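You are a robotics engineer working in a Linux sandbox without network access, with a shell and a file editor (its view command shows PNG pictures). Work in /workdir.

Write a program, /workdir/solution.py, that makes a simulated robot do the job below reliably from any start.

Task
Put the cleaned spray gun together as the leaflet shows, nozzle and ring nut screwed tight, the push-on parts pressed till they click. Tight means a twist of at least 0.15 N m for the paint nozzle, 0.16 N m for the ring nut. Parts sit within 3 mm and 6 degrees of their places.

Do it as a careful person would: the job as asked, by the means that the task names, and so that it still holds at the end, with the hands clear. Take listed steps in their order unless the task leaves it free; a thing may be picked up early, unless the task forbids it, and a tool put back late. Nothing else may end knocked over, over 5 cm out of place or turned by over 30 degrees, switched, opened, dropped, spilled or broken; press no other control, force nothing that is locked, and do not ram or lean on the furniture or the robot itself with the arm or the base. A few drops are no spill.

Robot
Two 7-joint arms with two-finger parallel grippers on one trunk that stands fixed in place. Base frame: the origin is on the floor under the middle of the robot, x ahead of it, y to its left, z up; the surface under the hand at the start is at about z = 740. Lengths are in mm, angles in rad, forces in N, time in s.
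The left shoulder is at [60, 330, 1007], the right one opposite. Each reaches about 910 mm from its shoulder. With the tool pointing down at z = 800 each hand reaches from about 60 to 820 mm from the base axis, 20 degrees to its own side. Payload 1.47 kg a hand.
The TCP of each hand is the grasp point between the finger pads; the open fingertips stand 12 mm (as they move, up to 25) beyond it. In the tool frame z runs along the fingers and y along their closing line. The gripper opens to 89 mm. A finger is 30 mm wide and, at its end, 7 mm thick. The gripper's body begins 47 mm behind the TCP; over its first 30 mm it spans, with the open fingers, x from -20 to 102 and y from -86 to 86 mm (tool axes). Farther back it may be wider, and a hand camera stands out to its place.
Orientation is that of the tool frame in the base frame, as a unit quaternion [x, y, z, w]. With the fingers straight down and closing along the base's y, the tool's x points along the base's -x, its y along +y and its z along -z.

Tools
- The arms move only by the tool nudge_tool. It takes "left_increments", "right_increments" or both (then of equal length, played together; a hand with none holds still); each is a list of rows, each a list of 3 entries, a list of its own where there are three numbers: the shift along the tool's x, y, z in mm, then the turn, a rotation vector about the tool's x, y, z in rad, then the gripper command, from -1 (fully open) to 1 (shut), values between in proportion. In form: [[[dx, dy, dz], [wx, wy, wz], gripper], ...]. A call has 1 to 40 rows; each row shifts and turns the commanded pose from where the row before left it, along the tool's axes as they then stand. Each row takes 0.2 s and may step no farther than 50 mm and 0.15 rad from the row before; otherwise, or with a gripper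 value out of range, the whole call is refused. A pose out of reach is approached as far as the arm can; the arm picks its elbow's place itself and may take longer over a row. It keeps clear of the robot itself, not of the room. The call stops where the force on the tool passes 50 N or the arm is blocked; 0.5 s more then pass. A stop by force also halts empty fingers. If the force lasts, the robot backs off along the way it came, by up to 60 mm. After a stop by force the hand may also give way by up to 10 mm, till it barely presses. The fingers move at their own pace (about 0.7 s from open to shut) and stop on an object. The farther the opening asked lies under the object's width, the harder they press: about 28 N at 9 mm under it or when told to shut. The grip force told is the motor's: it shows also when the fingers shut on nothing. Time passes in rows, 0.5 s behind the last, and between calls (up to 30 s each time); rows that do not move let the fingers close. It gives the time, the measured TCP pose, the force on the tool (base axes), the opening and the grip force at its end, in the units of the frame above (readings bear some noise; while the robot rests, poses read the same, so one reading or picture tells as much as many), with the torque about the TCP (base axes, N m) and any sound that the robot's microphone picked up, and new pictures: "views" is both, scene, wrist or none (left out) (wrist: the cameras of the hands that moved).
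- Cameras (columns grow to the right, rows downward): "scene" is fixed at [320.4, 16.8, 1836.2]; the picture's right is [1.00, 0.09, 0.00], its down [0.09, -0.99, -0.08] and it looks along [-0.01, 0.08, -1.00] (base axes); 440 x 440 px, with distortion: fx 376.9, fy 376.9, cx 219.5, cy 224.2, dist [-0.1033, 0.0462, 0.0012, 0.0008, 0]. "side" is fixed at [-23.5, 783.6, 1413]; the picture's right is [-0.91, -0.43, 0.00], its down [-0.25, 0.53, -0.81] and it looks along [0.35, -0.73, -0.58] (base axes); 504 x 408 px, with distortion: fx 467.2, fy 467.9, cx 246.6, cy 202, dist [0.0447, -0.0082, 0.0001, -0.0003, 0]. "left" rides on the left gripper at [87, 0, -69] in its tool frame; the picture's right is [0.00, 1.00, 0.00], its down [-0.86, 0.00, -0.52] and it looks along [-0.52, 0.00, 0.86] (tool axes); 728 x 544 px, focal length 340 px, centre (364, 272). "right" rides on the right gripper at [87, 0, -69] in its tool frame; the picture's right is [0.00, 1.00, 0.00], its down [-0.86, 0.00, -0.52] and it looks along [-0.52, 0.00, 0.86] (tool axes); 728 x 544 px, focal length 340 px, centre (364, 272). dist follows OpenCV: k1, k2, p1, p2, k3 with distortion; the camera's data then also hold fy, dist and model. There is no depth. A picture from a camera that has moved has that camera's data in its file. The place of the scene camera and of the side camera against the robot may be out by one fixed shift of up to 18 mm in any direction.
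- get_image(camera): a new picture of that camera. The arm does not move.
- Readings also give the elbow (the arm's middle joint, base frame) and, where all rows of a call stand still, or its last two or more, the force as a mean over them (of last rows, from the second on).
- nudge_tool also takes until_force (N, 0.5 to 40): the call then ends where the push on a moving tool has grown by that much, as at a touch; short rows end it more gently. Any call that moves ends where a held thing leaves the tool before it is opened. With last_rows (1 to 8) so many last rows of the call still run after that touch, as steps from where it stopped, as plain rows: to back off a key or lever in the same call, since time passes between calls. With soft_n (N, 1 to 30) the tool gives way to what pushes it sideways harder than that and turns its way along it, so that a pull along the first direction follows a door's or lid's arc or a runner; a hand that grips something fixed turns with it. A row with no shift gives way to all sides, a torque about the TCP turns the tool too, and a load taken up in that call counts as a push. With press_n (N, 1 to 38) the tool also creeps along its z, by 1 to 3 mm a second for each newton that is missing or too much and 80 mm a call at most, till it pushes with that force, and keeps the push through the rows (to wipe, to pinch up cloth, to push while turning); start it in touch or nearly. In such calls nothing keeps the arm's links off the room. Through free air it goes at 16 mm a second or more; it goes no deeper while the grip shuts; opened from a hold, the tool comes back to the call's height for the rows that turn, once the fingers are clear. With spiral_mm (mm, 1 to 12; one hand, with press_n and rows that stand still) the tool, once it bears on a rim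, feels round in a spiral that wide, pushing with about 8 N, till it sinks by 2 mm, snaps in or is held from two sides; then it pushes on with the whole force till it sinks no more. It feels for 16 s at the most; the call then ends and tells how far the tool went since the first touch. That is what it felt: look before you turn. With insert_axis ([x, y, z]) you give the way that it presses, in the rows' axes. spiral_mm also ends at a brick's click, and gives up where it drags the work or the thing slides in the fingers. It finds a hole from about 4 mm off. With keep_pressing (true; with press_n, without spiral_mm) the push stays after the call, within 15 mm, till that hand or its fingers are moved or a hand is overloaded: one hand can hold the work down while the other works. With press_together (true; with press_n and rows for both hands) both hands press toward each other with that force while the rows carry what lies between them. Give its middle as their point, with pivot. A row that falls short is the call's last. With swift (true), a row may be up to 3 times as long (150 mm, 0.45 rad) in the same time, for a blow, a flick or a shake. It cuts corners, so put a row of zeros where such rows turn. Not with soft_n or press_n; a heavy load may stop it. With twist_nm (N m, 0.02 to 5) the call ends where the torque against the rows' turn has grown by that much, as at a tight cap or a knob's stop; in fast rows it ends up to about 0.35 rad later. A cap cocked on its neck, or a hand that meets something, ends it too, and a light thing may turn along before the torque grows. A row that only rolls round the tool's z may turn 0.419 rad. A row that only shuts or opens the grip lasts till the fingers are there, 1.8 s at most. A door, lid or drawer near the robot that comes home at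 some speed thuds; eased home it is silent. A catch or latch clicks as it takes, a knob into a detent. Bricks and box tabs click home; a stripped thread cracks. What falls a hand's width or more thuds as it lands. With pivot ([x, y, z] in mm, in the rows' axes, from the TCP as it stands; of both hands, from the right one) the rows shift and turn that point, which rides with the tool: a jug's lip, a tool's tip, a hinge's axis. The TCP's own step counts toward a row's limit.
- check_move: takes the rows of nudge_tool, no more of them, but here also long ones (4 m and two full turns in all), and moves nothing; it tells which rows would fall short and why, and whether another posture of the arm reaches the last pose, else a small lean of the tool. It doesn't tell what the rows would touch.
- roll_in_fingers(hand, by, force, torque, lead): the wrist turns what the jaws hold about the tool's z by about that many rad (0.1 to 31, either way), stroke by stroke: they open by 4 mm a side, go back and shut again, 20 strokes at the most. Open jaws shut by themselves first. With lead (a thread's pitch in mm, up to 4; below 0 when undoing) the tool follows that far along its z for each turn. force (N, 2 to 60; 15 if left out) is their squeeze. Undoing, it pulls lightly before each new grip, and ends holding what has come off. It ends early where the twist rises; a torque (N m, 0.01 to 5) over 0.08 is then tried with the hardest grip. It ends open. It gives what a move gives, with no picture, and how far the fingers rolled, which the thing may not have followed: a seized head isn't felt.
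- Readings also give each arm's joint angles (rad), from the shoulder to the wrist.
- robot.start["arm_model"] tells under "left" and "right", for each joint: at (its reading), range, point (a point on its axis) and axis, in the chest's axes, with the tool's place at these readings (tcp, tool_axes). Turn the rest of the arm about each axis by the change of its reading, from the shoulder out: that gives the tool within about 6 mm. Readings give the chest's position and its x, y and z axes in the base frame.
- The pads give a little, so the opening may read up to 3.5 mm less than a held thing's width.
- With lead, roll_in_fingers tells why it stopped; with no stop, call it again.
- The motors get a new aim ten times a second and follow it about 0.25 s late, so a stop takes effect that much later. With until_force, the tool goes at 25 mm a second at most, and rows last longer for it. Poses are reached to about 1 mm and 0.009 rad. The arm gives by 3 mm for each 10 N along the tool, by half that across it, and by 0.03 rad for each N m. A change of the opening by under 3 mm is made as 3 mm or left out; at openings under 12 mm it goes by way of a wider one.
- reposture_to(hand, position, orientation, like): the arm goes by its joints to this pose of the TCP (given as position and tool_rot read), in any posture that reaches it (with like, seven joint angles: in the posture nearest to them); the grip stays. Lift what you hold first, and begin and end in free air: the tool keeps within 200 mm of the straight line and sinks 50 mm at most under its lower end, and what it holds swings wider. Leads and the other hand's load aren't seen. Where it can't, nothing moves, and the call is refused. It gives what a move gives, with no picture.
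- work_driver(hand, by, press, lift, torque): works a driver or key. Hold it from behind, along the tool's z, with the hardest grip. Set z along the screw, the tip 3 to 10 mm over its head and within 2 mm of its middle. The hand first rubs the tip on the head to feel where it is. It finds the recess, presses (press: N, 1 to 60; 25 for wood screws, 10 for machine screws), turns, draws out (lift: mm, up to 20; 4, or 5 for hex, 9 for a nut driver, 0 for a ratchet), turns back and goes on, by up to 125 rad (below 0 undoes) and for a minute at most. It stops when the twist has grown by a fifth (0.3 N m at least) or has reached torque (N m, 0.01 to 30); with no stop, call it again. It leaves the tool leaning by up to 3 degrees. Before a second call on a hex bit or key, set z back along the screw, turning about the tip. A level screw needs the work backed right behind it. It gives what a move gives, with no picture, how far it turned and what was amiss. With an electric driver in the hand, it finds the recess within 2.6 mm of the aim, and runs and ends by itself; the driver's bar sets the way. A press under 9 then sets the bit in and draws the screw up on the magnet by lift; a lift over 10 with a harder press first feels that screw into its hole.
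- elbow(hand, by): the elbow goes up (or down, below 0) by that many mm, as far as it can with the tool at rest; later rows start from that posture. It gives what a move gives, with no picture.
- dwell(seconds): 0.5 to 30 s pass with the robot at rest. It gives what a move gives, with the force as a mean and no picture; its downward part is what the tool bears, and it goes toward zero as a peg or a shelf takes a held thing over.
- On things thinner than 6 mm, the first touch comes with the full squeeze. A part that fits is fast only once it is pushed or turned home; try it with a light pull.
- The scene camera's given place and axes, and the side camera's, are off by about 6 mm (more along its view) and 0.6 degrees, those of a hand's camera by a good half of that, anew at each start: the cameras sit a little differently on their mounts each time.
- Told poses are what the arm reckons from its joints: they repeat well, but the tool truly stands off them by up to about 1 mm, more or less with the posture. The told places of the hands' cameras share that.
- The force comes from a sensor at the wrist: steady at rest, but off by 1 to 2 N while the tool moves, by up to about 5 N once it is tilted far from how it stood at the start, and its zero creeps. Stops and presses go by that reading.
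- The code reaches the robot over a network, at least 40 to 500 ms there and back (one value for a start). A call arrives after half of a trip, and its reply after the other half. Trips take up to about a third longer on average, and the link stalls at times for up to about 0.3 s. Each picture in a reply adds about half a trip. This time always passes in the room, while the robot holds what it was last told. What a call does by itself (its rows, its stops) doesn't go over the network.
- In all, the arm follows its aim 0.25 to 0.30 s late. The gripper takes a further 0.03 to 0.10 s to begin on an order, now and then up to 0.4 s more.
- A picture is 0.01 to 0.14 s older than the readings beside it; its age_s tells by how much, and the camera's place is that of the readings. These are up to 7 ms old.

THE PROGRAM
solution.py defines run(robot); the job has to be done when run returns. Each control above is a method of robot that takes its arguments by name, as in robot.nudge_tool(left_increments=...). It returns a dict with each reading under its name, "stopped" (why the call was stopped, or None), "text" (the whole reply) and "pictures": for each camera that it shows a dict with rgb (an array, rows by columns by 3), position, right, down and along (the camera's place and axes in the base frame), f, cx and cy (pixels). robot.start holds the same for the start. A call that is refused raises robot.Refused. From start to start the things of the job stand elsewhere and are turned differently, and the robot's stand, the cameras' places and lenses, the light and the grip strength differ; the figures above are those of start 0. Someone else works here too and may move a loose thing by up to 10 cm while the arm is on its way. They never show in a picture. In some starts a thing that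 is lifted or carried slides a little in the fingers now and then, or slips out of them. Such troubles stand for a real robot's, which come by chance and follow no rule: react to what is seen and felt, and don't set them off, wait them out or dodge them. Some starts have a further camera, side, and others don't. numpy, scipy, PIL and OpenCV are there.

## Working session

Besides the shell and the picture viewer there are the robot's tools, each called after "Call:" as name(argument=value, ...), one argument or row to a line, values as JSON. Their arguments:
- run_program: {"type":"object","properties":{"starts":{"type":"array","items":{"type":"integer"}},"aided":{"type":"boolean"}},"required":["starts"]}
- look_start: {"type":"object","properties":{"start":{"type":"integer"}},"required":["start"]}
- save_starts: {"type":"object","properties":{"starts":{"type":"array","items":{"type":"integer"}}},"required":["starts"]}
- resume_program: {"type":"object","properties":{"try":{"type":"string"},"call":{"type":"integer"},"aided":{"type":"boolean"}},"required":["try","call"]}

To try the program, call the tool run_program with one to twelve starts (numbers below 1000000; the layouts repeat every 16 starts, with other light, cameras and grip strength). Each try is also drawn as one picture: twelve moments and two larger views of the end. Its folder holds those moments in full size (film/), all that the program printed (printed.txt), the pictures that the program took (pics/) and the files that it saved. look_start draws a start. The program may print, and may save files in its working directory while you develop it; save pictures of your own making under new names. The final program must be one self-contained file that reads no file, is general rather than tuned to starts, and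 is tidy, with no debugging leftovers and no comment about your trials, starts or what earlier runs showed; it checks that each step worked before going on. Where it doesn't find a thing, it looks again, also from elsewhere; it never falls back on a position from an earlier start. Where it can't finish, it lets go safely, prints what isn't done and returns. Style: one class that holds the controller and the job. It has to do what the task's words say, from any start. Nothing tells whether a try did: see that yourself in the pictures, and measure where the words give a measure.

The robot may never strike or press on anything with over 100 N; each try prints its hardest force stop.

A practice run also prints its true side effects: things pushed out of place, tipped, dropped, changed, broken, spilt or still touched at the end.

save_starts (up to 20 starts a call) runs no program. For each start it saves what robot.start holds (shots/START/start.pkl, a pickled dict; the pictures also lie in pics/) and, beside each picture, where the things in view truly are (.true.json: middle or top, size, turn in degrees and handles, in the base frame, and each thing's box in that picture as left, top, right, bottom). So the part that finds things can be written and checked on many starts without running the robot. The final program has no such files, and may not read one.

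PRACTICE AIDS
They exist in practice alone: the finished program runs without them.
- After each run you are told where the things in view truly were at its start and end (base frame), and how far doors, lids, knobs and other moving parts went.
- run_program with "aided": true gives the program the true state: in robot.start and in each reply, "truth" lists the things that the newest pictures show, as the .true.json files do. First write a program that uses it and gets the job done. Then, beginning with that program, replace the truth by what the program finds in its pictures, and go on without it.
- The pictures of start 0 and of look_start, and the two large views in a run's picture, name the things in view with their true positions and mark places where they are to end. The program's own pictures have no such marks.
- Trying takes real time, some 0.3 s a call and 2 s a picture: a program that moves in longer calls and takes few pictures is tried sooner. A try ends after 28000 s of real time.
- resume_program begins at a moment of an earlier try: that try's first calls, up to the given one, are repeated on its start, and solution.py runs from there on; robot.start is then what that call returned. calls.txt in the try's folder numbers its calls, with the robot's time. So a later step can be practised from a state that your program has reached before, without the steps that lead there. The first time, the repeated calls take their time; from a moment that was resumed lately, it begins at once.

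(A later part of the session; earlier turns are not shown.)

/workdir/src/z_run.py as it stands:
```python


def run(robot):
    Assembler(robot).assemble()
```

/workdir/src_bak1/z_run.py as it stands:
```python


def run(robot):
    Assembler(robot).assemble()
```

```bash
cd /workdir; ls; wc -l src/*.py; cat build.py; cat devbase.py; cat tmp/full.py
```

```text
__pycache__
base.py
build.py
dev0.py
devbase.py
lg
lib.py
pics
runs
shots
solution.py
src
src_bak1
start0
tmp
  285 src/a_geometry.py
  152 src/b_models.py
  244 src/c_vision.py
   88 src/d_grasps.py
  146 src/e_controller.py
   34 src/f_bench.py
  177 src/g_finding.py
  144 src/h_planning.py
  269 src/i_handling.py
   92 src/j_job.py
    4 src/z_run.py
 1635 total
import glob,sys
src=''.join(open(f).read() for f in sorted(glob.glob('/workdir/src/[a-y]_*.py')))
if len(sys.argv)>1: src+='\n\n'+open('/workdir/devbase.py').read()+open(sys.argv[1]).read()
else: src+=open('/workdir/src/z_run.py').read()
open('/workdir/solution.py','w').write(src); compile(src,'s','exec'); print(src.count('\n'),'lines')
import os,pickle,sys,time,traceback
np.set_printoptions(suppress=True,precision=2,linewidth=200)
class Dev(Assembler):
    n=0; calls=0; verbose=True
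    def __init__(s,robot):
        s.out=sys.stdout; sys.stdout=open('log.txt','w',buffering=1); os.makedirs('my',exist_ok=True); s.t0=time.time()
        robot.start.setdefault('arm_model',None)
        super().__init__(robot)
    def look(s,hand,tag=''):
        v=super().look(hand); p=s.reading['pictures'][hand]; s.truth=s.reading.get('truth'); s.n+=1
        q=dict(p); q['rgb']=None
        tag=tag or '_'+sys._getframe(1).f_code.co_name+'_'+getattr(s,'now','')
        name=f'my/{s.n:03d}{tag}'
        cv2.imwrite(name+'.png',np.asarray(p['rgb'])[:,:,::-1])
        pickle.dump(dict(pic=q,truth=s.truth,hand=hand,width=s.width(hand),offset=s.offset[hand],correction=s.correction[hand],gun=s.gun,tool=s.tool(hand),loose=dict(s.loose),fitted=dict(s.fitted),held=tuple(s.hold) if s.hold else None,leaflet=s.leaflet),open(name+'.pkl','wb'))
        if s.verbose: print('look',hand,name)
        v['n']=s.n
        return v
    def call(s,name,**k):
        r=super().call(name,**k); s.calls+=1
        if name not in('get_image',):
            import re
            extra=[l for l in r['text'].split('\n') if not re.match(r'(time|left|right|chest|stops so far)[ _:]',l) and l.strip()]
            if extra: print('   >>',name,' | '.join(extra)[:400])
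        return r
    def reachable(s,h,w):
        s.calls+=1; ok=super().reachable(h,w)
        if not ok: print('unreachable',h,[(p[:3,3].round().tolist(),np.degrees(lean_and_azimuth(p)[1]).round()) for p in w[-3:]])
        return ok
    def checkpoint(s,name):
        s.call('dwell',seconds=0.5)
        pickle.dump({k:v for k,v in s.__dict__.items() if k not in('robot','out','reading')},open(f'my/ck_{name}.ck','wb'));print('CHECKPOINT',name,s.calls,s.reading['time'])
    def restore(s,f):
        s.__dict__.update(pickle.load(open(f,'rb')));s.t0=time.time()
    def true(s,name,show=True):
        t=[t for t in s.truth or [] if t['name']==name]
        if t and show: print('TRUTH',name,np.array(t[0]['centre'])-s.gun[:3,3],'foot/top',np.array(t[0]['foot_top_z'])-740,'tilt',t[0]['tilt'],'yaw',t[0]['yaw'])
        return t[0] if t else None
    def move(s,h,w,*a,**k):
        ok=super().move(h,w,*a,**k)
        if s.verbose or not ok: print('move',h,ok,w[-1][:3,3],s.tool(h)[:3,3]-w[-1][:3,3],s.force(h),k or '',s.reading['stopped'] or '',s.reading[h+'_joint angles'] if not ok else '')
        return ok
    def grip(s,h,w):
        r=super().grip(h,w)
        if s.verbose: print('grip',h,round(w,1),r,s.reading[h+'_grasp_force'],s.force(h))
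        return r
class Full(Dev):
    def cmp(s,name,pose,tag):
        t=s.true(name,False)
        if t: print('  CMP',tag,name,'err',middle_of(name,pose)-t['centre'],'tilt est %.1f true %.1f'%(np.degrees(angle_between(pose[:3,2],UP)),t['tilt']))
    def mount(s,name):
        s.now=name.split()[1]; print('=====',name,'t=%.0f real=%.0f'%(s.reading['time'],time.time()-s.t0)); s.checkpoint(s.now)
        super().mount(name)
    def plan_pick(s,name):
        t=time.time(); r=super().plan_pick(name); h,tool,held,direct=r
        print('  plan',name,h,'direct',direct,'lean %.0f az %.0f'%(lean_of(tool),np.degrees(lean_and_azimuth(tool)[1])),'held',held[:3,3],held[:3,2],'%.1fs'%(time.time()-t)); return r
    def close_on(s,h,name):
        s.cmp(name,s.loose[name],'located'); super().close_on(h,name)
    def held_in(s,v):
        old=s.hold; p=super().held_in(v)
        if s.hold is not old: print('  SLID',(s.hold.pose-old.pose)[:3,3],'%.1f deg'%np.degrees(angle_between(s.hold.pose[:3,2],old.pose[:3,2])))
        s.cmp(s.hold.name,p,'held w=%.1f s0=%.2f'%(s.width(s.hand),s.hold.score)); return p
    def check_seat(s,name,v,l):
        t=s.true(name,False)
        if t: print('  TRUE seat miss',np.array(t['centre'])-middle_of(name,s.gun@PARTS[name].seat),'tilt',t['tilt'],'yaw',t['yaw'])
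        return super().check_seat(name,v,l)
    def search(s):
        if s.strayed: print('  SEARCH',list(s.strayed))
        super().search()
    def set_up(s):
        super().set_up(); print('gun',s.gun[:3,3],turn_of(s.gun)*1000,'offset',s.offset['right'],'leaflet',bool(s.leaflet))
def run(robot):
    j=Full(robot)
    try:
        if RESUME:
            j.restore(RESUME[0]); j.reading=dict(robot.start)
            for name in PARTS:
                if name not in j.done and name.split()[1] not in RESUME[1:]: j.mount(name); j.done.append(name)
                elif name not in j.done: break
            j.stand_clear()
        else: j.assemble()
    except Exception: traceback.print_exc(file=sys.stdout)
    print('END t=%.0f real=%.0f'%(j.reading['time'],time.time()-j.t0))
    sys.stdout=j.out
    print(''.join(l[:150] for l in open('log.txt') if l.startswith(('SETBACK','Stopped','The spray','END','Traceback'))))
RESUME=None
```

```bash
cd /workdir; cat src/a_geometry.py src/b_models.py
```

```text
import heapq
from contextlib import suppress
from functools import lru_cache
from itertools import combinations, islice, product
from typing import NamedTuple

import cv2
import numpy as np
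from scipy.optimize import least_squares
from scipy.spatial.transform import Rotation

inv = np.linalg.inv
norm = np.linalg.norm
radians = np.radians
UP = np.array([0.0, 0.0, 1.0])
HANDS = ("left", "right")
OPEN = 88.8
HOVER = 60.0        # how far short of a grasp the hand stops to look
RETREAT = 45.0      # how far it draws back from a part
HIGH = 970.0        # a height of the TCP at which it clears the gun
LOOKING = 0.54      # the lean at which its camera looks straight down
ATTEMPTS = 10


# ---------------------------------------------------------------- poses

def frame(position=(0, 0, 0), turn=(0, 0, 0)):
    """A 4 x 4 pose from a position and a rotation vector."""
    pose = np.eye(4)
    pose[:3, :3] = Rotation.from_rotvec(np.array(turn, float)).as_matrix()
    pose[:3, 3] = position
    return pose


def apply(pose, points):
    return np.asarray(points, float) @ pose[:3, :3].T + pose[:3, 3]


def turn_of(pose):
    return Rotation.from_matrix(pose[:3, :3]).as_rotvec()


def shifted(pose, by):
    return frame(by) @ pose


def backed(tool, by):
    return tool @ frame((0, 0, -by))


def raised(pose, height):
    return shifted(pose, max(height - pose[2, 3], 0) * UP)


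def wrap(angle, period=2 * np.pi):
    return (angle + period / 2) % period - period / 2


def angle_between(a, b):
    return np.arctan2(norm(np.cross(a, b)), np.dot(a, b))


def swing(a, b):
    """The shortest rotation vector that takes direction a to direction b."""
    axis = np.cross(a, b)
    if norm(axis) < 1e-9:
        return np.array([angle_between(a, b), 0.0, 0.0])
    return axis / norm(axis) * angle_between(a, b)


def onto(pose, goal):
    """The smallest motion that puts a pose's origin and z axis on those of the goal."""
    return frame(goal[:3, 3], swing(pose[:3, 2], goal[:3, 2])) @ frame(-pose[:3, 3])


def pointing_down(position, azimuth, lean=0.0):
    """A tool pose with the camera on the side of the azimuth; a positive lean raises the camera."""
    return frame(position, (0, 0, azimuth)) @ frame(turn=(np.pi, 0, 0)) @ frame(turn=(0, lean, 0))


def lean_and_azimuth(tool):
    lean = swing(-UP, tool[:3, 2])
    side = (frame(turn=-lean) @ tool)[:3, 0]
    return lean, np.arctan2(side[1], side[0])


# ---------------------------------------------------------------- solids
# A shape is a list of solids, each (kind, pose, figures).

def turned(*profile, at=np.eye(4)):
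    """A solid of revolution; its (radius, height) corners run out along the foot and up the outside."""
    return "turned", at, np.array(profile, float)


def block(low, high, at=np.eye(4)):
    return "block", at, np.sort(np.array([low, high], float), 0)


def rod(radius, low, high, at=np.eye(4)):
    return turned((0, low), (radius, low), (radius, high), (0, high), at=at)


def placed(shape, pose):
    return [(kind, pose @ at, figures) for kind, at, figures in shape]


def turned_edges(profile, eye, step):
    """Corner circles and side contours: points, tangents, outward offsets and whether they bound the view."""
    runs = np.roll(profile, -1, 0) - profile
    normals = np.stack([runs[:, 1], -runs[:, 0]], 1) / norm(runs, axis=1)[:, None]
    for (r, z), run, normal, before in zip(profile, runs, normals, np.roll(normals, 1, 0)):
        if r > 0:
            a = np.linspace(0, 2 * np.pi, int(2 * np.pi * r / step) + 4, endpoint=False)
            radial = np.stack([np.cos(a), np.sin(a), 0 * a], 1)
            points = r * radial + z * UP
            faces = [n[0] * radial + n[1] * UP for n in (normal, before)]
            facing = [((eye - points) * face).sum(1) for face in faces]
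            yield points, np.cross(UP, radial), faces[0] + faces[1], facing[0] * facing[1] < 0
        count = int(norm(run) / step)
        if run[1] > 0 and count:
            grazing = (r - normal[1] * (eye[2] - z) / normal[0]) / max(norm(eye[:2]), 1e-6)
            for side in (-1, 1) if abs(grazing) < 1 else ():
                a = np.arctan2(eye[1], eye[0]) + side * np.arccos(grazing)
                plane = np.array([[np.cos(a), np.sin(a), 0], UP])
                along = (np.arange(count)[:, None] + 0.5) / count
                yield (((r, z) + along * run) @ plane, np.tile(run @ plane / norm(run), (count, 1)),
                       np.tile(normal @ plane, (count, 1)), np.ones(count, bool))


def block_edges(corners, eye, step):
    axes = np.eye(3)
    for i, j, k in ((0, 1, 2), (1, 2, 0), (2, 0, 1)):
        count = int(np.ptp(corners[:, i]) / step)
        for a, b in ((0, 0), (0, 1), (1, 0), (1, 1)):
            points = np.outer(np.linspace(*corners[:, i], count + 2)[1:-1], axes[i])
            points += corners[a, j] * axes[j] + corners[b, k] * axes[k]
            faces = (2 * a - 1) * axes[j], (2 * b - 1) * axes[k]
            yield (points, np.tile(axes[i], (count, 1)), np.tile(faces[0] + faces[1], (count, 1)),
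                   ((eye - points) @ faces[0]) * ((eye - points) @ faces[1]) < 0)


def hidden(shape, points, eye):
    """Which of the points the shape hides from the eye."""
    hit = np.zeros(len(points), bool)
    for kind, at, figures in shape:
        start = (points - at[:3, 3]) @ at[:3, :3]
        ray = (eye - points) @ at[:3, :3]
        with np.errstate(all="ignore"):
            t = (bounds(kind, figures)[:, None] - start) / ray
            enter, leave = t.min(0).max(1), t.max(0).min(1)
            boxed = (leave > np.maximum(enter, 0)) & (enter < 1)
            if kind == "block" or not boxed.any():
                hit |= boxed
                continue
            a, b, c = [(p[:, :2] * q[:, :2]).sum(1) for p, q in ((ray, ray), (ray, start), (start, start))]
            for (r0, z0), (r1, z1) in zip(figures, np.roll(figures, -1, 0)):
                if z0 == z1:
                    t = (z0 - start[:, 2]) / ray[:, 2]
                    radius = np.sqrt(a * t * t + 2 * b * t + c)
                    hit |= (t > 0) & (t < 1) & ((radius - r0) * (radius - r1) < 0)
                elif r0 or r1:
                    slope = (r1 - r0) / (z1 - z0)
                    u, v = r0 + slope * (start[:, 2] - z0), slope * ray[:, 2]
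                    root = np.sqrt((b - u * v) ** 2 - (a - v * v) * (c - u * u))
                    for t in (u * v - b + np.array([-root, root])) / (a - v * v):
                        z = start[:, 2] + t * ray[:, 2]
                        hit |= (t > 0) & (t < 1) & ((z - z0) * (z - z1) < 0)
    return hit


def edges(shape, eye, step):
    """The shape's edges as seen from the eye: points, tangents and whether they are contours."""
    found = []
    for kind, at, figures in shape:
        local_eye = (eye - at[:3, 3]) @ at[:3, :3]
        for points, tangents, outward, contour in (turned_edges if kind == "turned" else block_edges)(
                figures, local_eye, step):
            found.append((apply(at, points), tangents @ at[:3, :3].T, outward @ at[:3, :3].T, contour))
    points, tangents, outward, contour = map(np.concatenate, zip(*found))
    seen = ~hidden(shape, points + 0.1 * outward, eye)
    return points[seen], tangents[seen], contour[seen]


def bounds(kind, figures):
    if kind == "block":
        return figures
    radius = figures[:, 0].max()
    return np.array([[-radius, -radius, figures[:, 1].min()], [radius, radius, figures[:, 1].max()]])


def packed(shape):
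    """A shape as arrays for quick distances: axes, middles, half sizes, roundness and half extents."""
    limits = np.array([bounds(kind, figures) for kind, _, figures in shape])
    poses = np.array([at for _, at, _ in shape])
    axes, halves = poses[:, :3, :3], (limits[:, 1] - limits[:, 0]) / 2
    return (axes, np.einsum("nij,nj->ni", axes, limits.mean(1)) + poses[:, :3, 3], halves,
            [kind == "turned" for kind, _, _ in shape], np.einsum("nij,nj->ni", abs(axes), halves))


def distances(solids, points, limit):
    """How near each point comes to packed solids, up to a limit; turned ones count as full cylinders."""
    axes, middles, halves, rounded, extents = solids
    points = np.ascontiguousarray(points.T)
    low, high = points.min(1) - limit, points.max(1) + limit
    nearest = np.full(points.shape[1], float(limit))
    for i in np.flatnonzero(((middles + extents > low) & (middles - extents < high)).all(1)):
        gaps = abs(axes[i].T @ (points - middles[i][:, None]))
        if rounded[i]:
            gaps[1] = np.sqrt(gaps[0] ** 2 + gaps[1] ** 2)
        gaps = (gaps - halves[i][:, None])[int(rounded[i]):]
        nearest = np.minimum(nearest, np.sqrt((np.maximum(gaps, 0) ** 2).sum(0)) + np.minimum(gaps.max(0), 0))
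    return nearest


def hull(shape, margin=0.0):
    """The shape, grown by a margin, with each turned solid as a stack of full cylinders."""
    solids = []
    for kind, at, figures in shape:
        if kind == "block":
            solids.append(block(figures[0] - margin, figures[1] + margin, at))
        else:
            solids += [rod(max(r0, r1) + margin, z0 - margin, z1 + margin, at)
                       for (r0, z0), (r1, z1) in zip(figures, figures[1:]) if z1 > z0]
    return solids


def surface(shape, step):
    """Points all over the shape's outside."""
    found = []
    for kind, at, figures in shape:
        low, high = bounds(kind, figures)
        axes = [np.linspace(a, b, int(np.ceil((b - a) / step)) + 1) for a, b in zip(low, high)]
        points = np.stack(np.meshgrid(*axes), -1).reshape(-1, 3)
        points = points[((points == low) | (points == high)).any(1)]
        if kind == "turned":
            points[:, :2] *= (high[0] / np.maximum(norm(points[:, :2], axis=1), high[0]))[:, None]
        found.append(apply(at, points))
    return np.vstack(found)


# ---------------------------------------------------------------- the hand

def fingertip(width):
    """How far the fingertips stand beyond the TCP; they swing on links of 55 mm."""
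    return np.sqrt(55.0 ** 2 - (width / 2 - 8.9) ** 2) - 30.0


def fingers(width, margin=0.0):
    """Pads, their backs and the links, in the tool frame."""
    tip, pad = fingertip(width), width / 2
    blocks = [((-15, pad, tip - 46), (15, pad + 8, tip)), ((-12, pad, tip - 46), (12, pad + 15, tip - 8)),
              ((-16, pad - 6, -50), (16, pad + 24, tip - 40)), ((-8, pad, -80), (8, 0.75 * pad + 56, tip - 58))]
    return [block(np.subtract(low, margin), np.add(high, margin), frame(turn=(0, 0, side)))
            for low, high in blocks for side in (0, np.pi)]


MOUNT = frame((86.75, 0, -69.45), (0, -0.5435, 0)) @ frame(turn=(0, 0, np.pi / 2))
HAND = [block((-23, -54, -75), (38, 54, -47)), block((-38, -52, -175), (40, 52, -75)),
        block((-58, -18, -124), (-30, 18, -79)), block((40, -6, -128), (90, 6, -92)),
        block((-14, -14, -28), (14, 14, 0), frame((87, 0, -69), (0, -0.543, 0))),
        rod(58, -250, -165), rod(125, -300, -195)]


@lru_cache(None)
def hand_points(width):
    """Points on the fingers, their links, the gripper's body and the wrist, each with a margin for its coarseness."""
    return ((surface(fingers(width)[:4], 6), 0), (surface(fingers(width)[4:], 8), 1),
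            (surface(HAND[:5], 11), 2), (surface(HAND[5:], 30), 5))


def clearance(solids, tools, width, limit=8.0):
    """How near the hand comes to packed solids at any of the poses, up to a limit."""
    for tool in tools:
        for points, margin in hand_points(round(width)):
            limit = min(limit, distances(solids, apply(tool, points), limit + margin).min() - margin)
            if limit < 0:
                return limit
    return limit


def fingertip_edges(width):
    """Points along the edges of the finger ends, dense enough for the smallest posts."""
    tip = fingertip(width)
    rim = [(x, tip) for x in np.linspace(-15, 15, 16)] + [(x, tip - z) for x in (-15, 15) for z in range(2, 16, 2)]
    return np.array([(x, side * (width / 2 + y), z) for x, z in rim for y in (0, 4, 8) for side in (-1, 1)])


# ---------------------------------------------------------------- the gun, its bench and its parts
# Gun frame: on the table under the barrel, z up the barrel, y from the grip to the filter housing.

TABLE_HEIGHT = 740.0
CUP_AXIS = frame((0, 0, 100), (np.pi / 2, 0, 0))
GUN = [
    turned((0, 24), (20.6, 24), (20.6, 125), (11, 125), (11, 134.4), (10.4, 135), (7.6, 135), (7.6, 106), (0, 106)),
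    turned((0, 47), (17, 47), (17, 75), (14.6, 75), (14.6, 84.2), (13.1, 84.2), (13.1, 48), (0, 48),
           at=frame((0, 60, 0))),
    turned((0, 52.5), (11.9, 52.5), (11.9, 69.8), (4, 69.8), (4, 78.8), (3.1, 79.7), (0, 79.7), at=frame((-56, 0, 0))),
    turned((0, 18), (11, 18), (11, 61.8), (29, 61.8), (32, 65), (32, 71.9), (19.9, 71.9), (19.9, 84), (6.5, 84),
           (5.3, 82.8), (5.3, 70), (0, 70), at=CUP_AXIS),
] + [rod(3.4, 15, 15.5, frame((x, y, 0))) for x in (-33, 33) for y in (-138, 88)]
GUN_REST = [block((-45, -150, 0), (45, 100, 15)), block((-50, -8, 50), (-19, 8, 68)), block((-10, 19, 36), (10, 46, 56)),
            block((-14, -135, 22), (14, -19, 62)), block((-9, -95, 62), (9, -19, 72)),
            block((-7, -154, 35), (7, -135, 49))]
MATS = [block((-185, 115, 0), (120, 320, 6)), block((-180, -335, 0), (95, -205, 6))]
HOLDERS = [block((-165, 190, 0), (-135, 220, 33)), rod(4, 0, 24, frame((-150, 140, 0))),
           rod(13.5, 0, 15, frame((-150, 280, 0))), block((13, -286.3, 0), (83, -268.3, 26))] + [
    block((x + side * inner, y - half, 0), (x + side * inner + side * 4, y + half, top))
    for x, places, inner, half, top in ((-60, (-235, -305), 5.8, 4, 23), (-144, (-263, -280), 11.4, 2, 24.5))
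    for y in places for side in (-1, 1)]
SCREWS = [rod(6, 0, 7, frame((x, y, 0))) for xs, ys in (((-177, 112), (123, 312)), ((-172, 87), (-327, -213)))
          for x in xs for y in ys]
NEIGHBOURS = [block((-180, 455, 0), (85, 545, 8)), block((-3, 462, 0), (73, 538, 75)),
              block((-96, 469, 0), (-34, 531, 37)), block((-164, 481, 0), (-126, 519, 31)),
              block((-190, 595, 0), (90, 900, 20)), block((-190, 685, 0), (90, 900, 200)),
              block((0, 490, 0), (100, 950, 330), frame((140, 0, 0), (0, radians(30), 0))),
              block((200, 490, 0), (350, 950, 100))]
TABLE = [block((-230, -400, -50), (450, 950, 0))]
LEAFLET = [block((0, -210, 0), (3, 210, 302), frame((0, 0, 2), (0, radians(30), 0)))]
LEAFLET_ROOM = [block((-4, -215, 0), (60, 215, 306), frame(turn=(0, radians(30), 0))), block((-5, -215, 0), (198, 215, 3))]


class Part(NamedTuple):
    """A part stands on z = 0 of its own frame, with the end that goes on first at the bottom."""
    shape: list
    seat: np.ndarray    # its pose in the gun frame
    lead: float         # how far over the seat it is clear of the gun,
    guided: float       # and how far over it it may be let go
    width: float        # the diameter that is gripped,
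    zone: tuple         # and the heights between which it has it
    ledge: tuple        # the height that the fingers must stay over, and how far to each side of the axis
    short: float = 0.0  # how far over the seat the fingers meet the gun


PARTS = {
    "fan knob": Part(
        [turned((4.3, 0), (11.9, 0), (11.9, 14.3), (9.6, 16.8), (0, 16.8), (0, 11), (4.3, 11))],
        frame((-56, 0, 70)), lead=10, guided=4, width=23.7, zone=(1, 14), ledge=(2, 4)),
    "air filter": Part(
        [turned((0, 0.3), (11.8, 0.3), (11.8, 3), (11.8, 38.4), (11.8, 41.2), (0, 41.2))],
        frame((0, 60, 50)), lead=35, guided=20, width=23.6, zone=(1, 41), ledge=(29, 10), short=6.5),
    "filter cover": Part(
        [turned((15.3, 0), (18.95, 0), (18.95, 18.65), (17, 20.7), (0, 20.7), (0, 18), (15.3, 18))],
        frame((0, 60, 76)), lead=16, guided=4, width=37.9, zone=(1, 18), ledge=(3, 4)),
    "valve spring": Part(
        [turned((4.7, 0), (6.05, 0), (6.05, 35.6), (4.7, 35.6))],
        frame((0, 0, 105)), lead=30, guided=18, width=12.6, zone=(0, 36), ledge=(24, 10), short=7.5),
    "valve stem": Part(
        [turned((0, 0), (2.5, 0), (3.45, 1), (3.45, 24.2), (6.5, 24.2), (6.5, 32.7), (2.4, 32.7), (2.4, 49), (0, 51))],
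        frame((0, 0, 117)), lead=24, guided=10, width=12.8, zone=(24, 33), ledge=(24, 2)),
    "nozzle seal": Part(
        [turned((11.55, 0.9), (12.25, 0.2), (15.25, 0.2), (15.95, 0.9), (15.95, 3.05), (15.25, 3.75), (12.25, 3.75),
                (11.55, 3.05))],
        frame((0, 0, 125)), lead=44, guided=7, width=31, zone=(0.5, 3.5), ledge=(-3, 14), short=4.5),
    "paint nozzle": Part(
        [turned((11.7, 0), (14.9, 0), (14.9, 13.8), (11.3, 20.3), (10.6, 24.3), (5, 30.3), (5, 40.3), (2.9, 42.2),
                (0, 42.2), (0, 9), (11.7, 9))],
        frame((0, 0, 129)), lead=40, guided=4.7, width=29.4, zone=(0.5, 13.5), ledge=(-5, 14), short=3),
    "air baffle": Part(
        [turned((16.9, 0), (20.35, 0), (20.35, 11.8), (16.9, 11.8))],
        frame((0, 0, 125)), lead=46, guided=2, width=40.9, zone=(0.5, 11.5), ledge=(1.5, 5)),
    "air cap": Part(
        [turned((16, 0), (20.4, 0), (20.4, 3.9), (17.6, 3.9), (17.6, 29.9), (6, 29.9), (6, 26), (16, 26)),
         block((9.4, -3.75, 29.9), (16.2, 3.75, 41.4)), block((-16.2, -3.75, 29.9), (-9.4, 3.75, 41.4))],
        frame((0, 0, 137), (0, 0, np.pi / 2)), lead=34, guided=2.5, width=35.3, zone=(5, 29), ledge=(10, 11)),
    "ring nut": Part(
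        [turned((22, 0), (26.65, 0), (26.65, 28.5), (18.35, 28.5), (18.35, 25), (22, 25))],
        frame((0, 0, 116.5)), lead=63, guided=8, width=53.4, zone=(1, 25), ledge=(6, 4), short=6),
    "cup gasket": Part(
        [turned((20.8, 0.4), (28.95, 0.4), (28.95, 4.6), (20.8, 4.6))],
        CUP_AXIS @ frame((0, 0, 72)), lead=12, guided=8, width=57.9, zone=(0.5, 4.5), ledge=(-4.5, 14), short=5.5),
    "suction tube": Part(
        [turned((3, 0.4), (5.05, 0.4), (5.05, 13.1), (5.05, 16.8), (5.05, 99.6), (3, 99.6))],
        CUP_AXIS @ frame((0, 0, 72)), lead=12, guided=5, width=10.1, zone=(28, 58), ledge=(25, 30)),
    "tube strainer": Part(
        [turned((6.5, 0), (9.5, 0), (10.5, 1), (10.5, 12.5), (10.5, 24.1), (6.5, 28.1), (0, 28.1), (0, 12), (5.5, 12),
                (5.5, 1))],
        CUP_AXIS @ frame((0, 0, 160)), lead=12, guided=4, width=21, zone=(1, 24), ledge=(-20, 4)),
}
PUSH_ON = ("fan knob", "filter cover", "suction tube", "tube strainer")
PITCH = {"paint nozzle": 1.0, "ring nut": 2.0}
TIGHT = 0.22
# Rubber rings go oval in a grip: the opening that just holds each, and the one at which the fingers bear on its face.
RUBBER = {"nozzle seal": (29.3, 25.0), "cup gasket": (56.0, 46.0)}
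REVERSIBLE = ("air filter", "valve spring", "nozzle seal", "air baffle", "cup gasket")
DARK_BAND = {"suction tube": 15.0, "tube strainer": 6.0}    # its height; it tells the part's two ends apart
IN_HOLDER = {"nozzle seal": frame((-150, 280, 15)), "cup gasket": frame((48, -274.8, 35), (np.pi / 2, 0, 0)),
             "suction tube": frame((-60, -220, 22.5), (np.pi / 2, 0, 0)),
             "tube strainer": frame((-144, -260, 24), (np.pi / 2, 0, 0))}
# Ranges of hue, saturation, brightness against the table's, and contrast to the surroundings.
GREY = (-60, 300), (0, 0.35), (0, 9), (0.25, 9)
BRASS = (27, 58), (0.66, 1), (0.25, 9), (0, 9)
TINTS = {"fan knob": ((7, 29), (0.62, 1), (0.5, 9), (0, 9)), "filter cover": ((172, 198), (0.28, 1), (0.1, 9), (0, 9)),
         "nozzle seal": ((-12, 8), (0.58, 1), (0.3, 9), (0, 9)), "air baffle": ((210, 236), (0.42, 1), (0.1, 9), (0, 9)),
         "ring nut": ((-60, 300), (0, 0.4), (0, 0.55), (0, 9)), "cup gasket": ((100, 145), (0.4, 1), (0.1, 9), (0, 9)),
         "tube strainer": ((242, 280), (0.22, 1), (0.15, 9), (0, 9)), "paint nozzle": BRASS, "air cap": BRASS,
         "air filter": GREY, "valve spring": GREY, "valve stem": GREY, "suction tube": GREY}


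def length_of(name):
    return max(bounds(kind, figures)[1, 2] for kind, _, figures in PARTS[name].shape)


def leeway_of(name):
    """How far over its seat a part may stand before it is made fast."""
    return PARTS[name].guided if name in (*PUSH_ON, *PITCH, "cup gasket") else 2.5


def middle_of(name, pose):
    return apply(pose, length_of(name) / 2 * UP)


def reversed_pose(name, pose):
    return pose @ frame(length_of(name) * UP, (np.pi, 0, 0))


@lru_cache(None)
def skin(name):
    """Points all over a part."""
    a = np.linspace(0, 2 * np.pi, 48, endpoint=False)
    found = []
    for solid in PARTS[name].shape:
        if solid[0] == "block":
            found.append(surface([solid], 4))
            continue
        for corner, following in zip(solid[2], np.roll(solid[2], -1, 0)):
            rings = np.linspace(corner, following, int(norm(following - corner) / 4) + 1, endpoint=False)
            found += [np.stack([r * np.cos(a), r * np.sin(a), z + 0 * a], 1) for r, z in rings if r > 0]
    return np.vstack(found)


def rests(name, pose, floor):
    """Whether a part touches a packed floor all round the point under its middle."""
    points = apply(pose, skin(name))
    touching = (points - middle_of(name, pose))[distances(floor, points, 2) < 1.2]
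    a = np.linspace(0, 2 * np.pi, 16, endpoint=False)
    slack = 1 + 0.22 * length_of(name) * (abs(pose[2, 2]) < 0.7)
    return len(touching) > 0 and (touching[:, :2] @ [np.cos(a), np.sin(a)]).max(0).min() > -slack
```

```bash
cd /workdir; cat src/c_vision.py src/d_grasps.py
```

```text
# ---------------------------------------------------------------- pictures
# A view is a dict: the picture, the camera's pose, and what may hide things in it.

def told_pose(picture):
    axes = np.array([picture["right"], picture["down"], picture["along"]]).T
    return frame(picture["position"], Rotation.from_matrix(axes).as_rotvec())


def make_view(picture, offset, correction, width):
    rgb = np.asarray(picture["rgb"], np.float32)
    soft = cv2.GaussianBlur(rgb, (0, 0), 1.0)
    gx, gy = cv2.Sobel(soft, -1, 1, 0) / 8, cv2.Sobel(soft, -1, 0, 1) / 8
    power = (gx * gx + gy * gy).sum(2)
    floor = 1.5 + 2 * np.sqrt(np.median(power))
    lines = np.dstack([(gx * gx - gy * gy).sum(2), 2 * (gx * gy).sum(2)]) / (np.sqrt(power)[..., None] + floor) ** 2
    told = shifted(told_pose(picture), offset)
    tool = told @ inv(MOUNT)
    return dict(rgb=cv2.GaussianBlur(rgb, (0, 0), 0.6), lines=lines.astype(np.float32), floor=floor,
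                told=told, pose=told @ correction, tool=tool, fingers=placed(fingers(width, 0.7), tool),
                f=picture["f"], centre=np.array([picture["cx"], picture["cy"]]) - 0.5)


def project(view, points):
    """Pixels and depths of points."""
    local = (points - view["pose"][:3, 3]) @ view["pose"][:3, :3]
    return local[..., :2] / np.maximum(local[..., 2:], 1.0) * view["f"] + view["centre"], local[..., 2]


def sample(image, pixels):
    flat = pixels.reshape(-1, pixels.shape[-2], 2).astype(np.float32)
    values = cv2.remap(image, flat[..., 0], flat[..., 1], cv2.INTER_LINEAR, borderMode=cv2.BORDER_CONSTANT)
    return values.reshape(pixels.shape[:-1] + image.shape[2:])


def in_sight(view, points, cover=(), border=5):
    pixels, depth = project(view, points)
    size = np.array(view["rgb"].shape[1::-1])
    inside = (pixels > border).all(1) & (pixels < size - border).all(1) & (depth > 20)
    inside[inside] = ~hidden(view["fingers"] + list(cover), points[inside], view["pose"][:3, 3])
    return inside


def outline(view, shape, cover=(), spacing=2.5):
    """The visible edges of a placed shape: points, pixels, normals in the picture and weights."""
    eye = view["pose"][:3, 3]
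    points, tangents, contour = edges(shape, eye, spacing * norm(shape[0][1][:3, 3] - eye) / view["f"])
    keep = in_sight(view, points, cover)
    points, tangents, contour = points[keep], tangents[keep], contour[keep]
    pixels, depth = project(view, points)
    along = (project(view, points + 0.1 * tangents)[0] - pixels) * (10 * depth / view["f"])[:, None]
    length = np.maximum(norm(along, axis=1), 1e-9)
    normals = np.stack([along[:, 1], -along[:, 0]], 1) / length[:, None]
    return points, pixels, normals, np.minimum(length, 1) * np.where(contour, 1.0, 0.4)


def agreement(view, pixels, normals, weights):
    """How well the picture's edges run along the given ones, from -1 to 1."""
    wanted = np.stack([normals[:, 0] ** 2 - normals[:, 1] ** 2, 2 * normals[:, 0] * normals[:, 1]], 1)
    return (sample(view["lines"], pixels) * wanted).sum(-1) @ weights / (weights.sum() + 2)


def best_shift(view, pixels, normals, weights, reach):
    """The shift of an outline, in pixels, that suits the picture best, and the agreement there."""
    steps = np.arange(-reach, reach + 1, 1.0 if reach < 12 else 1.5)
    shifts = np.stack(np.meshgrid(steps, steps), -1).reshape(-1, 2)
    scores = agreement(view, pixels + shifts[:, None], normals, weights)
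    return shifts[scores.argmax()], scores.max()


def nearest_edges(view, pixels, normals, reach):
    """For each outline pixel, the offset of the picture's edge along its normal and how clear that edge is."""
    offsets = np.arange(-reach - 1, reach + 1.01, 0.25)
    across = pixels[:, None] + offsets[:, None] * normals[:, None]
    along = normals[:, None, ::-1] * (1, -1)
    colours = sum(sample(view["rgb"], across + k * along) for k in (-1, 0, 1)) / 3
    slope = norm(colours[:, 6:] - colours[:, :-6], axis=2)
    before, here, after, offsets = slope[:, :-2], slope[:, 1:-1], slope[:, 2:], offsets[4:-4]
    merit = ((here > before) & (here >= after)) * np.sqrt(here) * np.exp(-0.5 * (offsets / (0.6 * reach)) ** 2)
    best = np.arange(len(pixels)), merit.argmax(1)
    bend = np.minimum(before[best] - 2 * here[best] + after[best], -1e-6)
    offset = offsets[best[1]] + 0.25 * np.clip(0.5 * (before[best] - after[best]) / bend, -1, 1)
    return offset, np.clip(here[best] / view["floor"] / 5 - 0.25, 0, 1) * (merit[best] > 0)


def fit(shape, pose, views, leeway, cover=(), reaches=(4, 3, 2, 1.5, 1.5), axes=np.eye(3), expected=None):
    """Move a shape's pose till its edges lie on those in the views.

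    leeway: how far, along and about the axes, the pose may plausibly lie from the expected one (mm, rad).
    """
    expected = pose if expected is None else expected
    middle = np.mean([apply(at, bounds(kind, figures).mean(0)) for kind, at, figures in shape[:1]], 0)
    stiffness = 1 / np.array(leeway, float) ** 2
    for reach in reaches:
        centre = apply(pose, middle)
        rows, misses, weights = [], [], []
        for view in views:
            points, pixels, normals, weight = outline(view, placed(shape, pose), cover)
            if len(points) < 8:
                continue
            offset, clearness = nearest_edges(view, pixels, normals, reach)
            camera = view["pose"][:3, :3]
            depth = project(view, points)[1][:, None]
            pull = (view["f"] * normals @ camera[:, :2].T
                    - np.outer(((pixels - view["centre"]) * normals).sum(1), camera[:, 2])) / depth
            rows.append(np.hstack([pull @ axes, np.cross(points - centre, pull) @ axes]))
            misses.append(offset)
            weights.append(weight * clearness)
        if not rows:
            break
        rows, misses, weights = np.vstack(rows), np.concatenate(misses), np.concatenate(weights)
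        gone = np.concatenate([(centre - apply(expected, middle)) @ axes, turn_of(pose @ inv(expected)) @ axes])
        change = np.zeros(6)
        for _ in range(5):
            trust = weights / (1 + ((misses - rows @ change) / (0.3 * reach)) ** 2) / (0.5 + 0.5 * reach)
            change = np.linalg.solve(rows.T @ (rows * trust[:, None]) + np.diag(stiffness),
                                     rows.T @ (trust * misses) - stiffness * gone)
        pose = frame(centre + axes @ change[:3], axes @ change[3:]) @ shifted(pose, -centre)
    return pose


def support(shape, pose, views, cover=()):
    """The agreement of a placed shape with the views, and how much outline that rests on."""
    total = amount = 0.0
    for view in views:
        _, pixels, normals, weights = outline(view, placed(shape, pose), cover)
        if len(pixels):
            total += agreement(view, pixels, normals, weights) * weights.sum()
            amount += weights.sum()
    return total / max(amount, 1e-9), amount


def slide(shape, pose, view, reach, plane=UP, cover=()):
    """Slide a shape, square to a direction, to where its outline suits the view best."""
    points, pixels, normals, weights = outline(view, placed(shape, pose), cover, 4.0)
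    if len(points) < 6:
        return pose, -1.0
    shift, score = best_shift(view, pixels, normals, weights, reach)
    centre, eye = points.mean(0), view["pose"][:3, 3]
    ray = view["pose"][:3, :3] @ np.append((project(view, centre)[0] + shift - view["centre"]) / view["f"], 1)
    return shifted(pose, eye + ray * ((centre - eye) @ plane) / (ray @ plane) - centre), score


def stand_on_table(shape, guesses, view):
    """The pose on the table, near one of the guesses, that suits a view from above best, and its support."""
    fits = []
    for pose, _ in sorted((slide(shape, guess, view, 30) for guess in guesses), key=lambda item: -item[1])[:4]:
        pose = slide(shape, pose, view, 8)[0]
        pose = fit(shape, pose, [view], (20, 20, 3, 0.01, 0.01, 0.3), reaches=(6, 6, 4, 3, 2))
        fits.append((pose, support(shape, pose, [view])[0]))
    return max(fits, key=lambda item: item[1], default=(None, 0.0))


def sweep(shape, pose, views, reach, cover=()):
    """Slide a shape along the table to where its outline suits all the views best."""
    steps = np.arange(-reach, reach + 0.1, 1.25)
    offsets = np.stack(np.meshgrid(steps, steps, 0), -1).reshape(-1, 3)
    total, amount = np.zeros(len(offsets)), 1e-9
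    for view in views:
        points, pixels, normals, weights = outline(view, placed(shape, pose), cover, 4.0)
        if len(points):
            shifts = project(view, points.mean(0) + offsets)[0] - project(view, points.mean(0))[0]
            total += agreement(view, pixels + shifts[:, None], normals, weights) * weights.sum()
            amount += weights.sum()
    return shifted(pose, offsets[total.argmax()]), total.max() / amount


def onto_level(view, pixels, height):
    """Where the rays through the pixels meet a level plane."""
    rays = np.concatenate([(pixels - view["centre"]) / view["f"], np.ones(np.shape(pixels)[:-1] + (1,))], -1)
    rays, eye = rays @ view["pose"][:3, :3].T, view["pose"][:3, 3]
    return eye + rays * (height - eye[2]) / np.minimum(rays[..., 2:], -1e-3)


def tints(view, table):
    """The picture as hue, saturation, brightness and contrast, against the grey at some points of the table."""
    grey = np.median(sample(view["rgb"], project(view, table)[0]), axis=0)
    hue, saturation, brightness = cv2.split(cv2.cvtColor(view["rgb"] / grey, cv2.COLOR_RGB2HSV))
    pale = brightness * (saturation < 0.25)
    detail = cv2.morphologyEx(brightness, cv2.MORPH_TOPHAT, np.ones((15, 15))) * (pale > 0.6)
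    contrast = cv2.dilate(np.maximum(detail, pale - 1.1), np.ones((3, 3)))
    return np.dstack([(hue + 60) % 360 - 60, saturation, brightness, contrast])


def tinted(view, name, pixels):
    """Which of the pixels have a part's colour."""
    low, high = np.transpose(TINTS[name])
    columns, rows = np.clip(np.round(pixels).astype(int), 0, np.array(view["rgb"].shape[1::-1]) - 1).T
    values = view["tints"][rows, columns]
    return ((values >= low) & (values <= high)).all(1)


def overlap(name, pose, views, cover):
    """How well a part's silhouette coincides with the patch of its colour, from 0 to 1."""
    shape, both, either = placed(PARTS[name].shape, pose), 0, 1
    for view in views:
        corners, eye = project(view, apply(pose, skin(name)))[0], view["pose"][:3, 3]
        spans = [np.linspace(low - 8, high + 8, 30) for low, high in zip(corners.min(0), corners.max(0))]
        pixels = np.stack(np.meshgrid(*spans), -1).reshape(-1, 2)
        pixels = pixels[in_sight(view, onto_level(view, pixels, middle_of(name, pose)[2]), cover)]
        inside, coloured = hidden(shape, onto_level(view, pixels, TABLE_HEIGHT - 5), eye), tinted(view, name, pixels)
        both, either = both + (inside & coloured).sum(), either + (inside | coloured).sum()
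    return both / either


def right_way_round(name, pose, views):
    """The pose, reversed if the part's dark band is at the other end."""
    if name not in DARK_BAND:
        return pose
    poses = pose, reversed_pose(name, pose)
    bands = np.array([apply(way, DARK_BAND[name] * UP) for way in poses])
    shade = np.zeros(2)
    for view in views:
        if in_sight(view, bands).all():
            sight = view["pose"][:3, 3] - bands
            sight -= np.outer(sight @ pose[:3, 2], pose[:3, 2])
            facing = bands + sight / norm(sight, axis=1)[:, None] * PARTS[name].width / 2
            shade += sample(view["rgb"], project(view, facing)[0])[:, 1]
    return poses[shade.argmin()]


def teal_spots(view):
    """The places on the table under the two largest patches of the gun's colour."""
    red, green, blue = view["rgb"].transpose(2, 0, 1)
    teal = ((green > 1.4 * red + 8) & (blue > 1.3 * red + 8) & (green > 0.75 * blue)).astype(np.uint8)
    _, _, stats, centres = cv2.connectedComponentsWithStats(cv2.dilate(teal, np.ones((5, 5), np.uint8)))
    largest = 1 + np.argsort(-stats[1:, cv2.CC_STAT_AREA])[:2]
    return onto_level(view, centres[largest], TABLE_HEIGHT + 70) - 70 * UP


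def hand_eye(sightings, gun):
    """The camera's correction and the gun's pose that best explain (told camera, gun as seen) pairs."""
    middle = frame((0, 0, 110))

    def misses(x):
        errors = [inv(gun @ frame(x[6:9], x[9:]) @ middle) @ told @ frame(x[:3], x[3:6]) @ seen @ middle
                  for told, seen in sightings]
        return np.concatenate([np.append(error[:3, 3], 120 * turn_of(error)) for error in errors]
                              + [0.05 * x[:3], 20 * x[3:6]])

    x = least_squares(misses, np.zeros(12), loss="soft_l1", f_scale=0.3, x_scale=([1] * 3 + [0.01] * 3) * 2).x
    found = gun @ frame(x[6:9], x[9:]) @ middle
    return frame(x[:3], x[3:6]), frame(found[:3, 3], turn_of(found) * UP) @ inv(middle)


# ---------------------------------------------------------------- ways for a part to lie and to be held

@lru_cache(None)
def attitudes(name):
    """Poses about its middle in which a part may lie: on either end, propped on an edge, or on its side."""
    ends = [0] if name in REVERSIBLE else [0, np.pi]
    turns = [frame(turn=tilt) @ frame(turn=(end, 0, 0)) for end in ends
             for tilt in ((0, 0, 0), (0.3, 0, 0), (-0.3, 0, 0), (0, 0.3, 0), (0, -0.3, 0))]
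    step = 7.5 if name == "suction tube" else 15
    dips = {"paint nozzle": (0, 0.45), "valve stem": (-0.15, 0.2)}.get(name, (0,))
    turns += [frame(turn=yaw * UP) @ frame(turn=(np.pi / 2 + dip, 0, 0))
              for yaw in radians(np.arange(0, 180 * len(ends), step)) for dip in dips]
    return [turn @ frame(-length_of(name) / 2 * UP) for turn in turns]


@lru_cache(None)
def holds(name, slant):
    """Poses of a part in the tool frame, its axis slanted towards the camera, firmest first.

    Gives the poses, their firmness (1 is full) and whether the fingers stay over the part's ledge.
    """
    part = PARTS[name]
    sin, cos = np.sin(radians(slant)), np.cos(radians(slant))
    middle = np.mean(part.zone)
    along = np.linspace(*part.zone, 25) - middle
    length = part.zone[1] - part.zone[0]
    across, depth = [grid.reshape(-1, 1) for grid in np.meshgrid(np.arange(-18.0, 19), np.arange(-12, 16.1, 0.5))]
    inside = np.clip(np.minimum(15 - abs(across + along * sin), depth + along * cos - 0.5), 0, 3) / 3
    firmness = np.minimum(inside.mean(1) * length / min(length, 9), 1)
    offside = abs(((across + along * sin) * inside).sum(1)) / np.maximum(inside.sum(1), 1e-9)
    merit = firmness + 0.1 * inside.mean(1) - 0.002 * offside - 0.0005 * depth[:, 0]
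    x, z = np.array([(x, 0) for x in range(-15, 16)] + [(x, z) for x in (-15, 15) for z in range(1, 60)]).T
    heights, sideways = middle + (x - across) * sin + (z - depth) * cos, (x - across) * cos - (z - depth) * sin
    over = ((heights >= part.ledge[0]) | (abs(sideways) > part.ledge[1])).all(1)
    order = [i for i in np.argsort(-merit) if firmness[i] > 0.2]
    poses = np.tile(frame(turn=(0, -radians(slant), 0)) @ frame((0, 0, middle), (np.pi, 0, 0)), (len(order), 1, 1))
    poses[:, 0, 3] += across[order, 0]
    poses[:, 2, 3] += fingertip(part.width) - depth[order, 0]
    return poses, firmness[order], over[order]


def firmest_hold(name, pose, slant, floor, direct):
    """Which of the holds is the firmest that keeps the fingers off the floor and, if direct, off the gun."""
    part = PARTS[name]
    poses, _, over = holds(name, slant)
    allowed = np.flatnonzero(over | (not direct))
    tips = np.vstack([fingertip_edges(part.width), fingertip_edges(part.width + 10)])
    tools = pose @ inv(poses[allowed])
    while len(allowed):
        gaps = distances(floor, apply(tools[0], tips), 2)
        if gaps.min() > 1.2:
            return allowed[0]
        still = distances(floor, apply(tools[0], tips[gaps.argmin()]) + tools[:, :3, 3] - tools[0, :3, 3], 2) > 1.2
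        still[0] = False
        allowed, tools = allowed[still], tools[still]
    return None


def spun(pose, step=15):
    """The pose turned about its own axis in steps, beginning with its y level."""
    level = np.cross(UP, pose[:3, 2]) if abs(pose[2, 2]) < 0.995 else np.array([0.0, 1.0, 0.0])
    first = np.arctan2(-level @ pose[:3, 0], level @ pose[:3, 1])
    return [pose @ frame(turn=(0, 0, first + spin)) for spin in radians(np.arange(0, 360, step))]


def lean_of(tool):
    return np.degrees(angle_between(tool[:3, 2], -UP))


def crowding(room):
    """The cost of passing this near to things."""
    return max(8 - room, 0) ** 2 / 6 if room > 1 else np.inf


def cheapest(options, true_cost):
    """Yield (cost, option) in order of true cost, which is worked out late and is never under the guessed one."""
    queue = [(guess, index, False, option) for index, (guess, option) in enumerate(options)]
    heapq.heapify(queue)
    while queue:
        cost, index, known, option = heapq.heappop(queue)
        if known:
            yield cost, option
            continue
        extra, option = true_cost(option)
        if extra < np.inf:
            heapq.heappush(queue, (cost + extra, index, True, option))
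```

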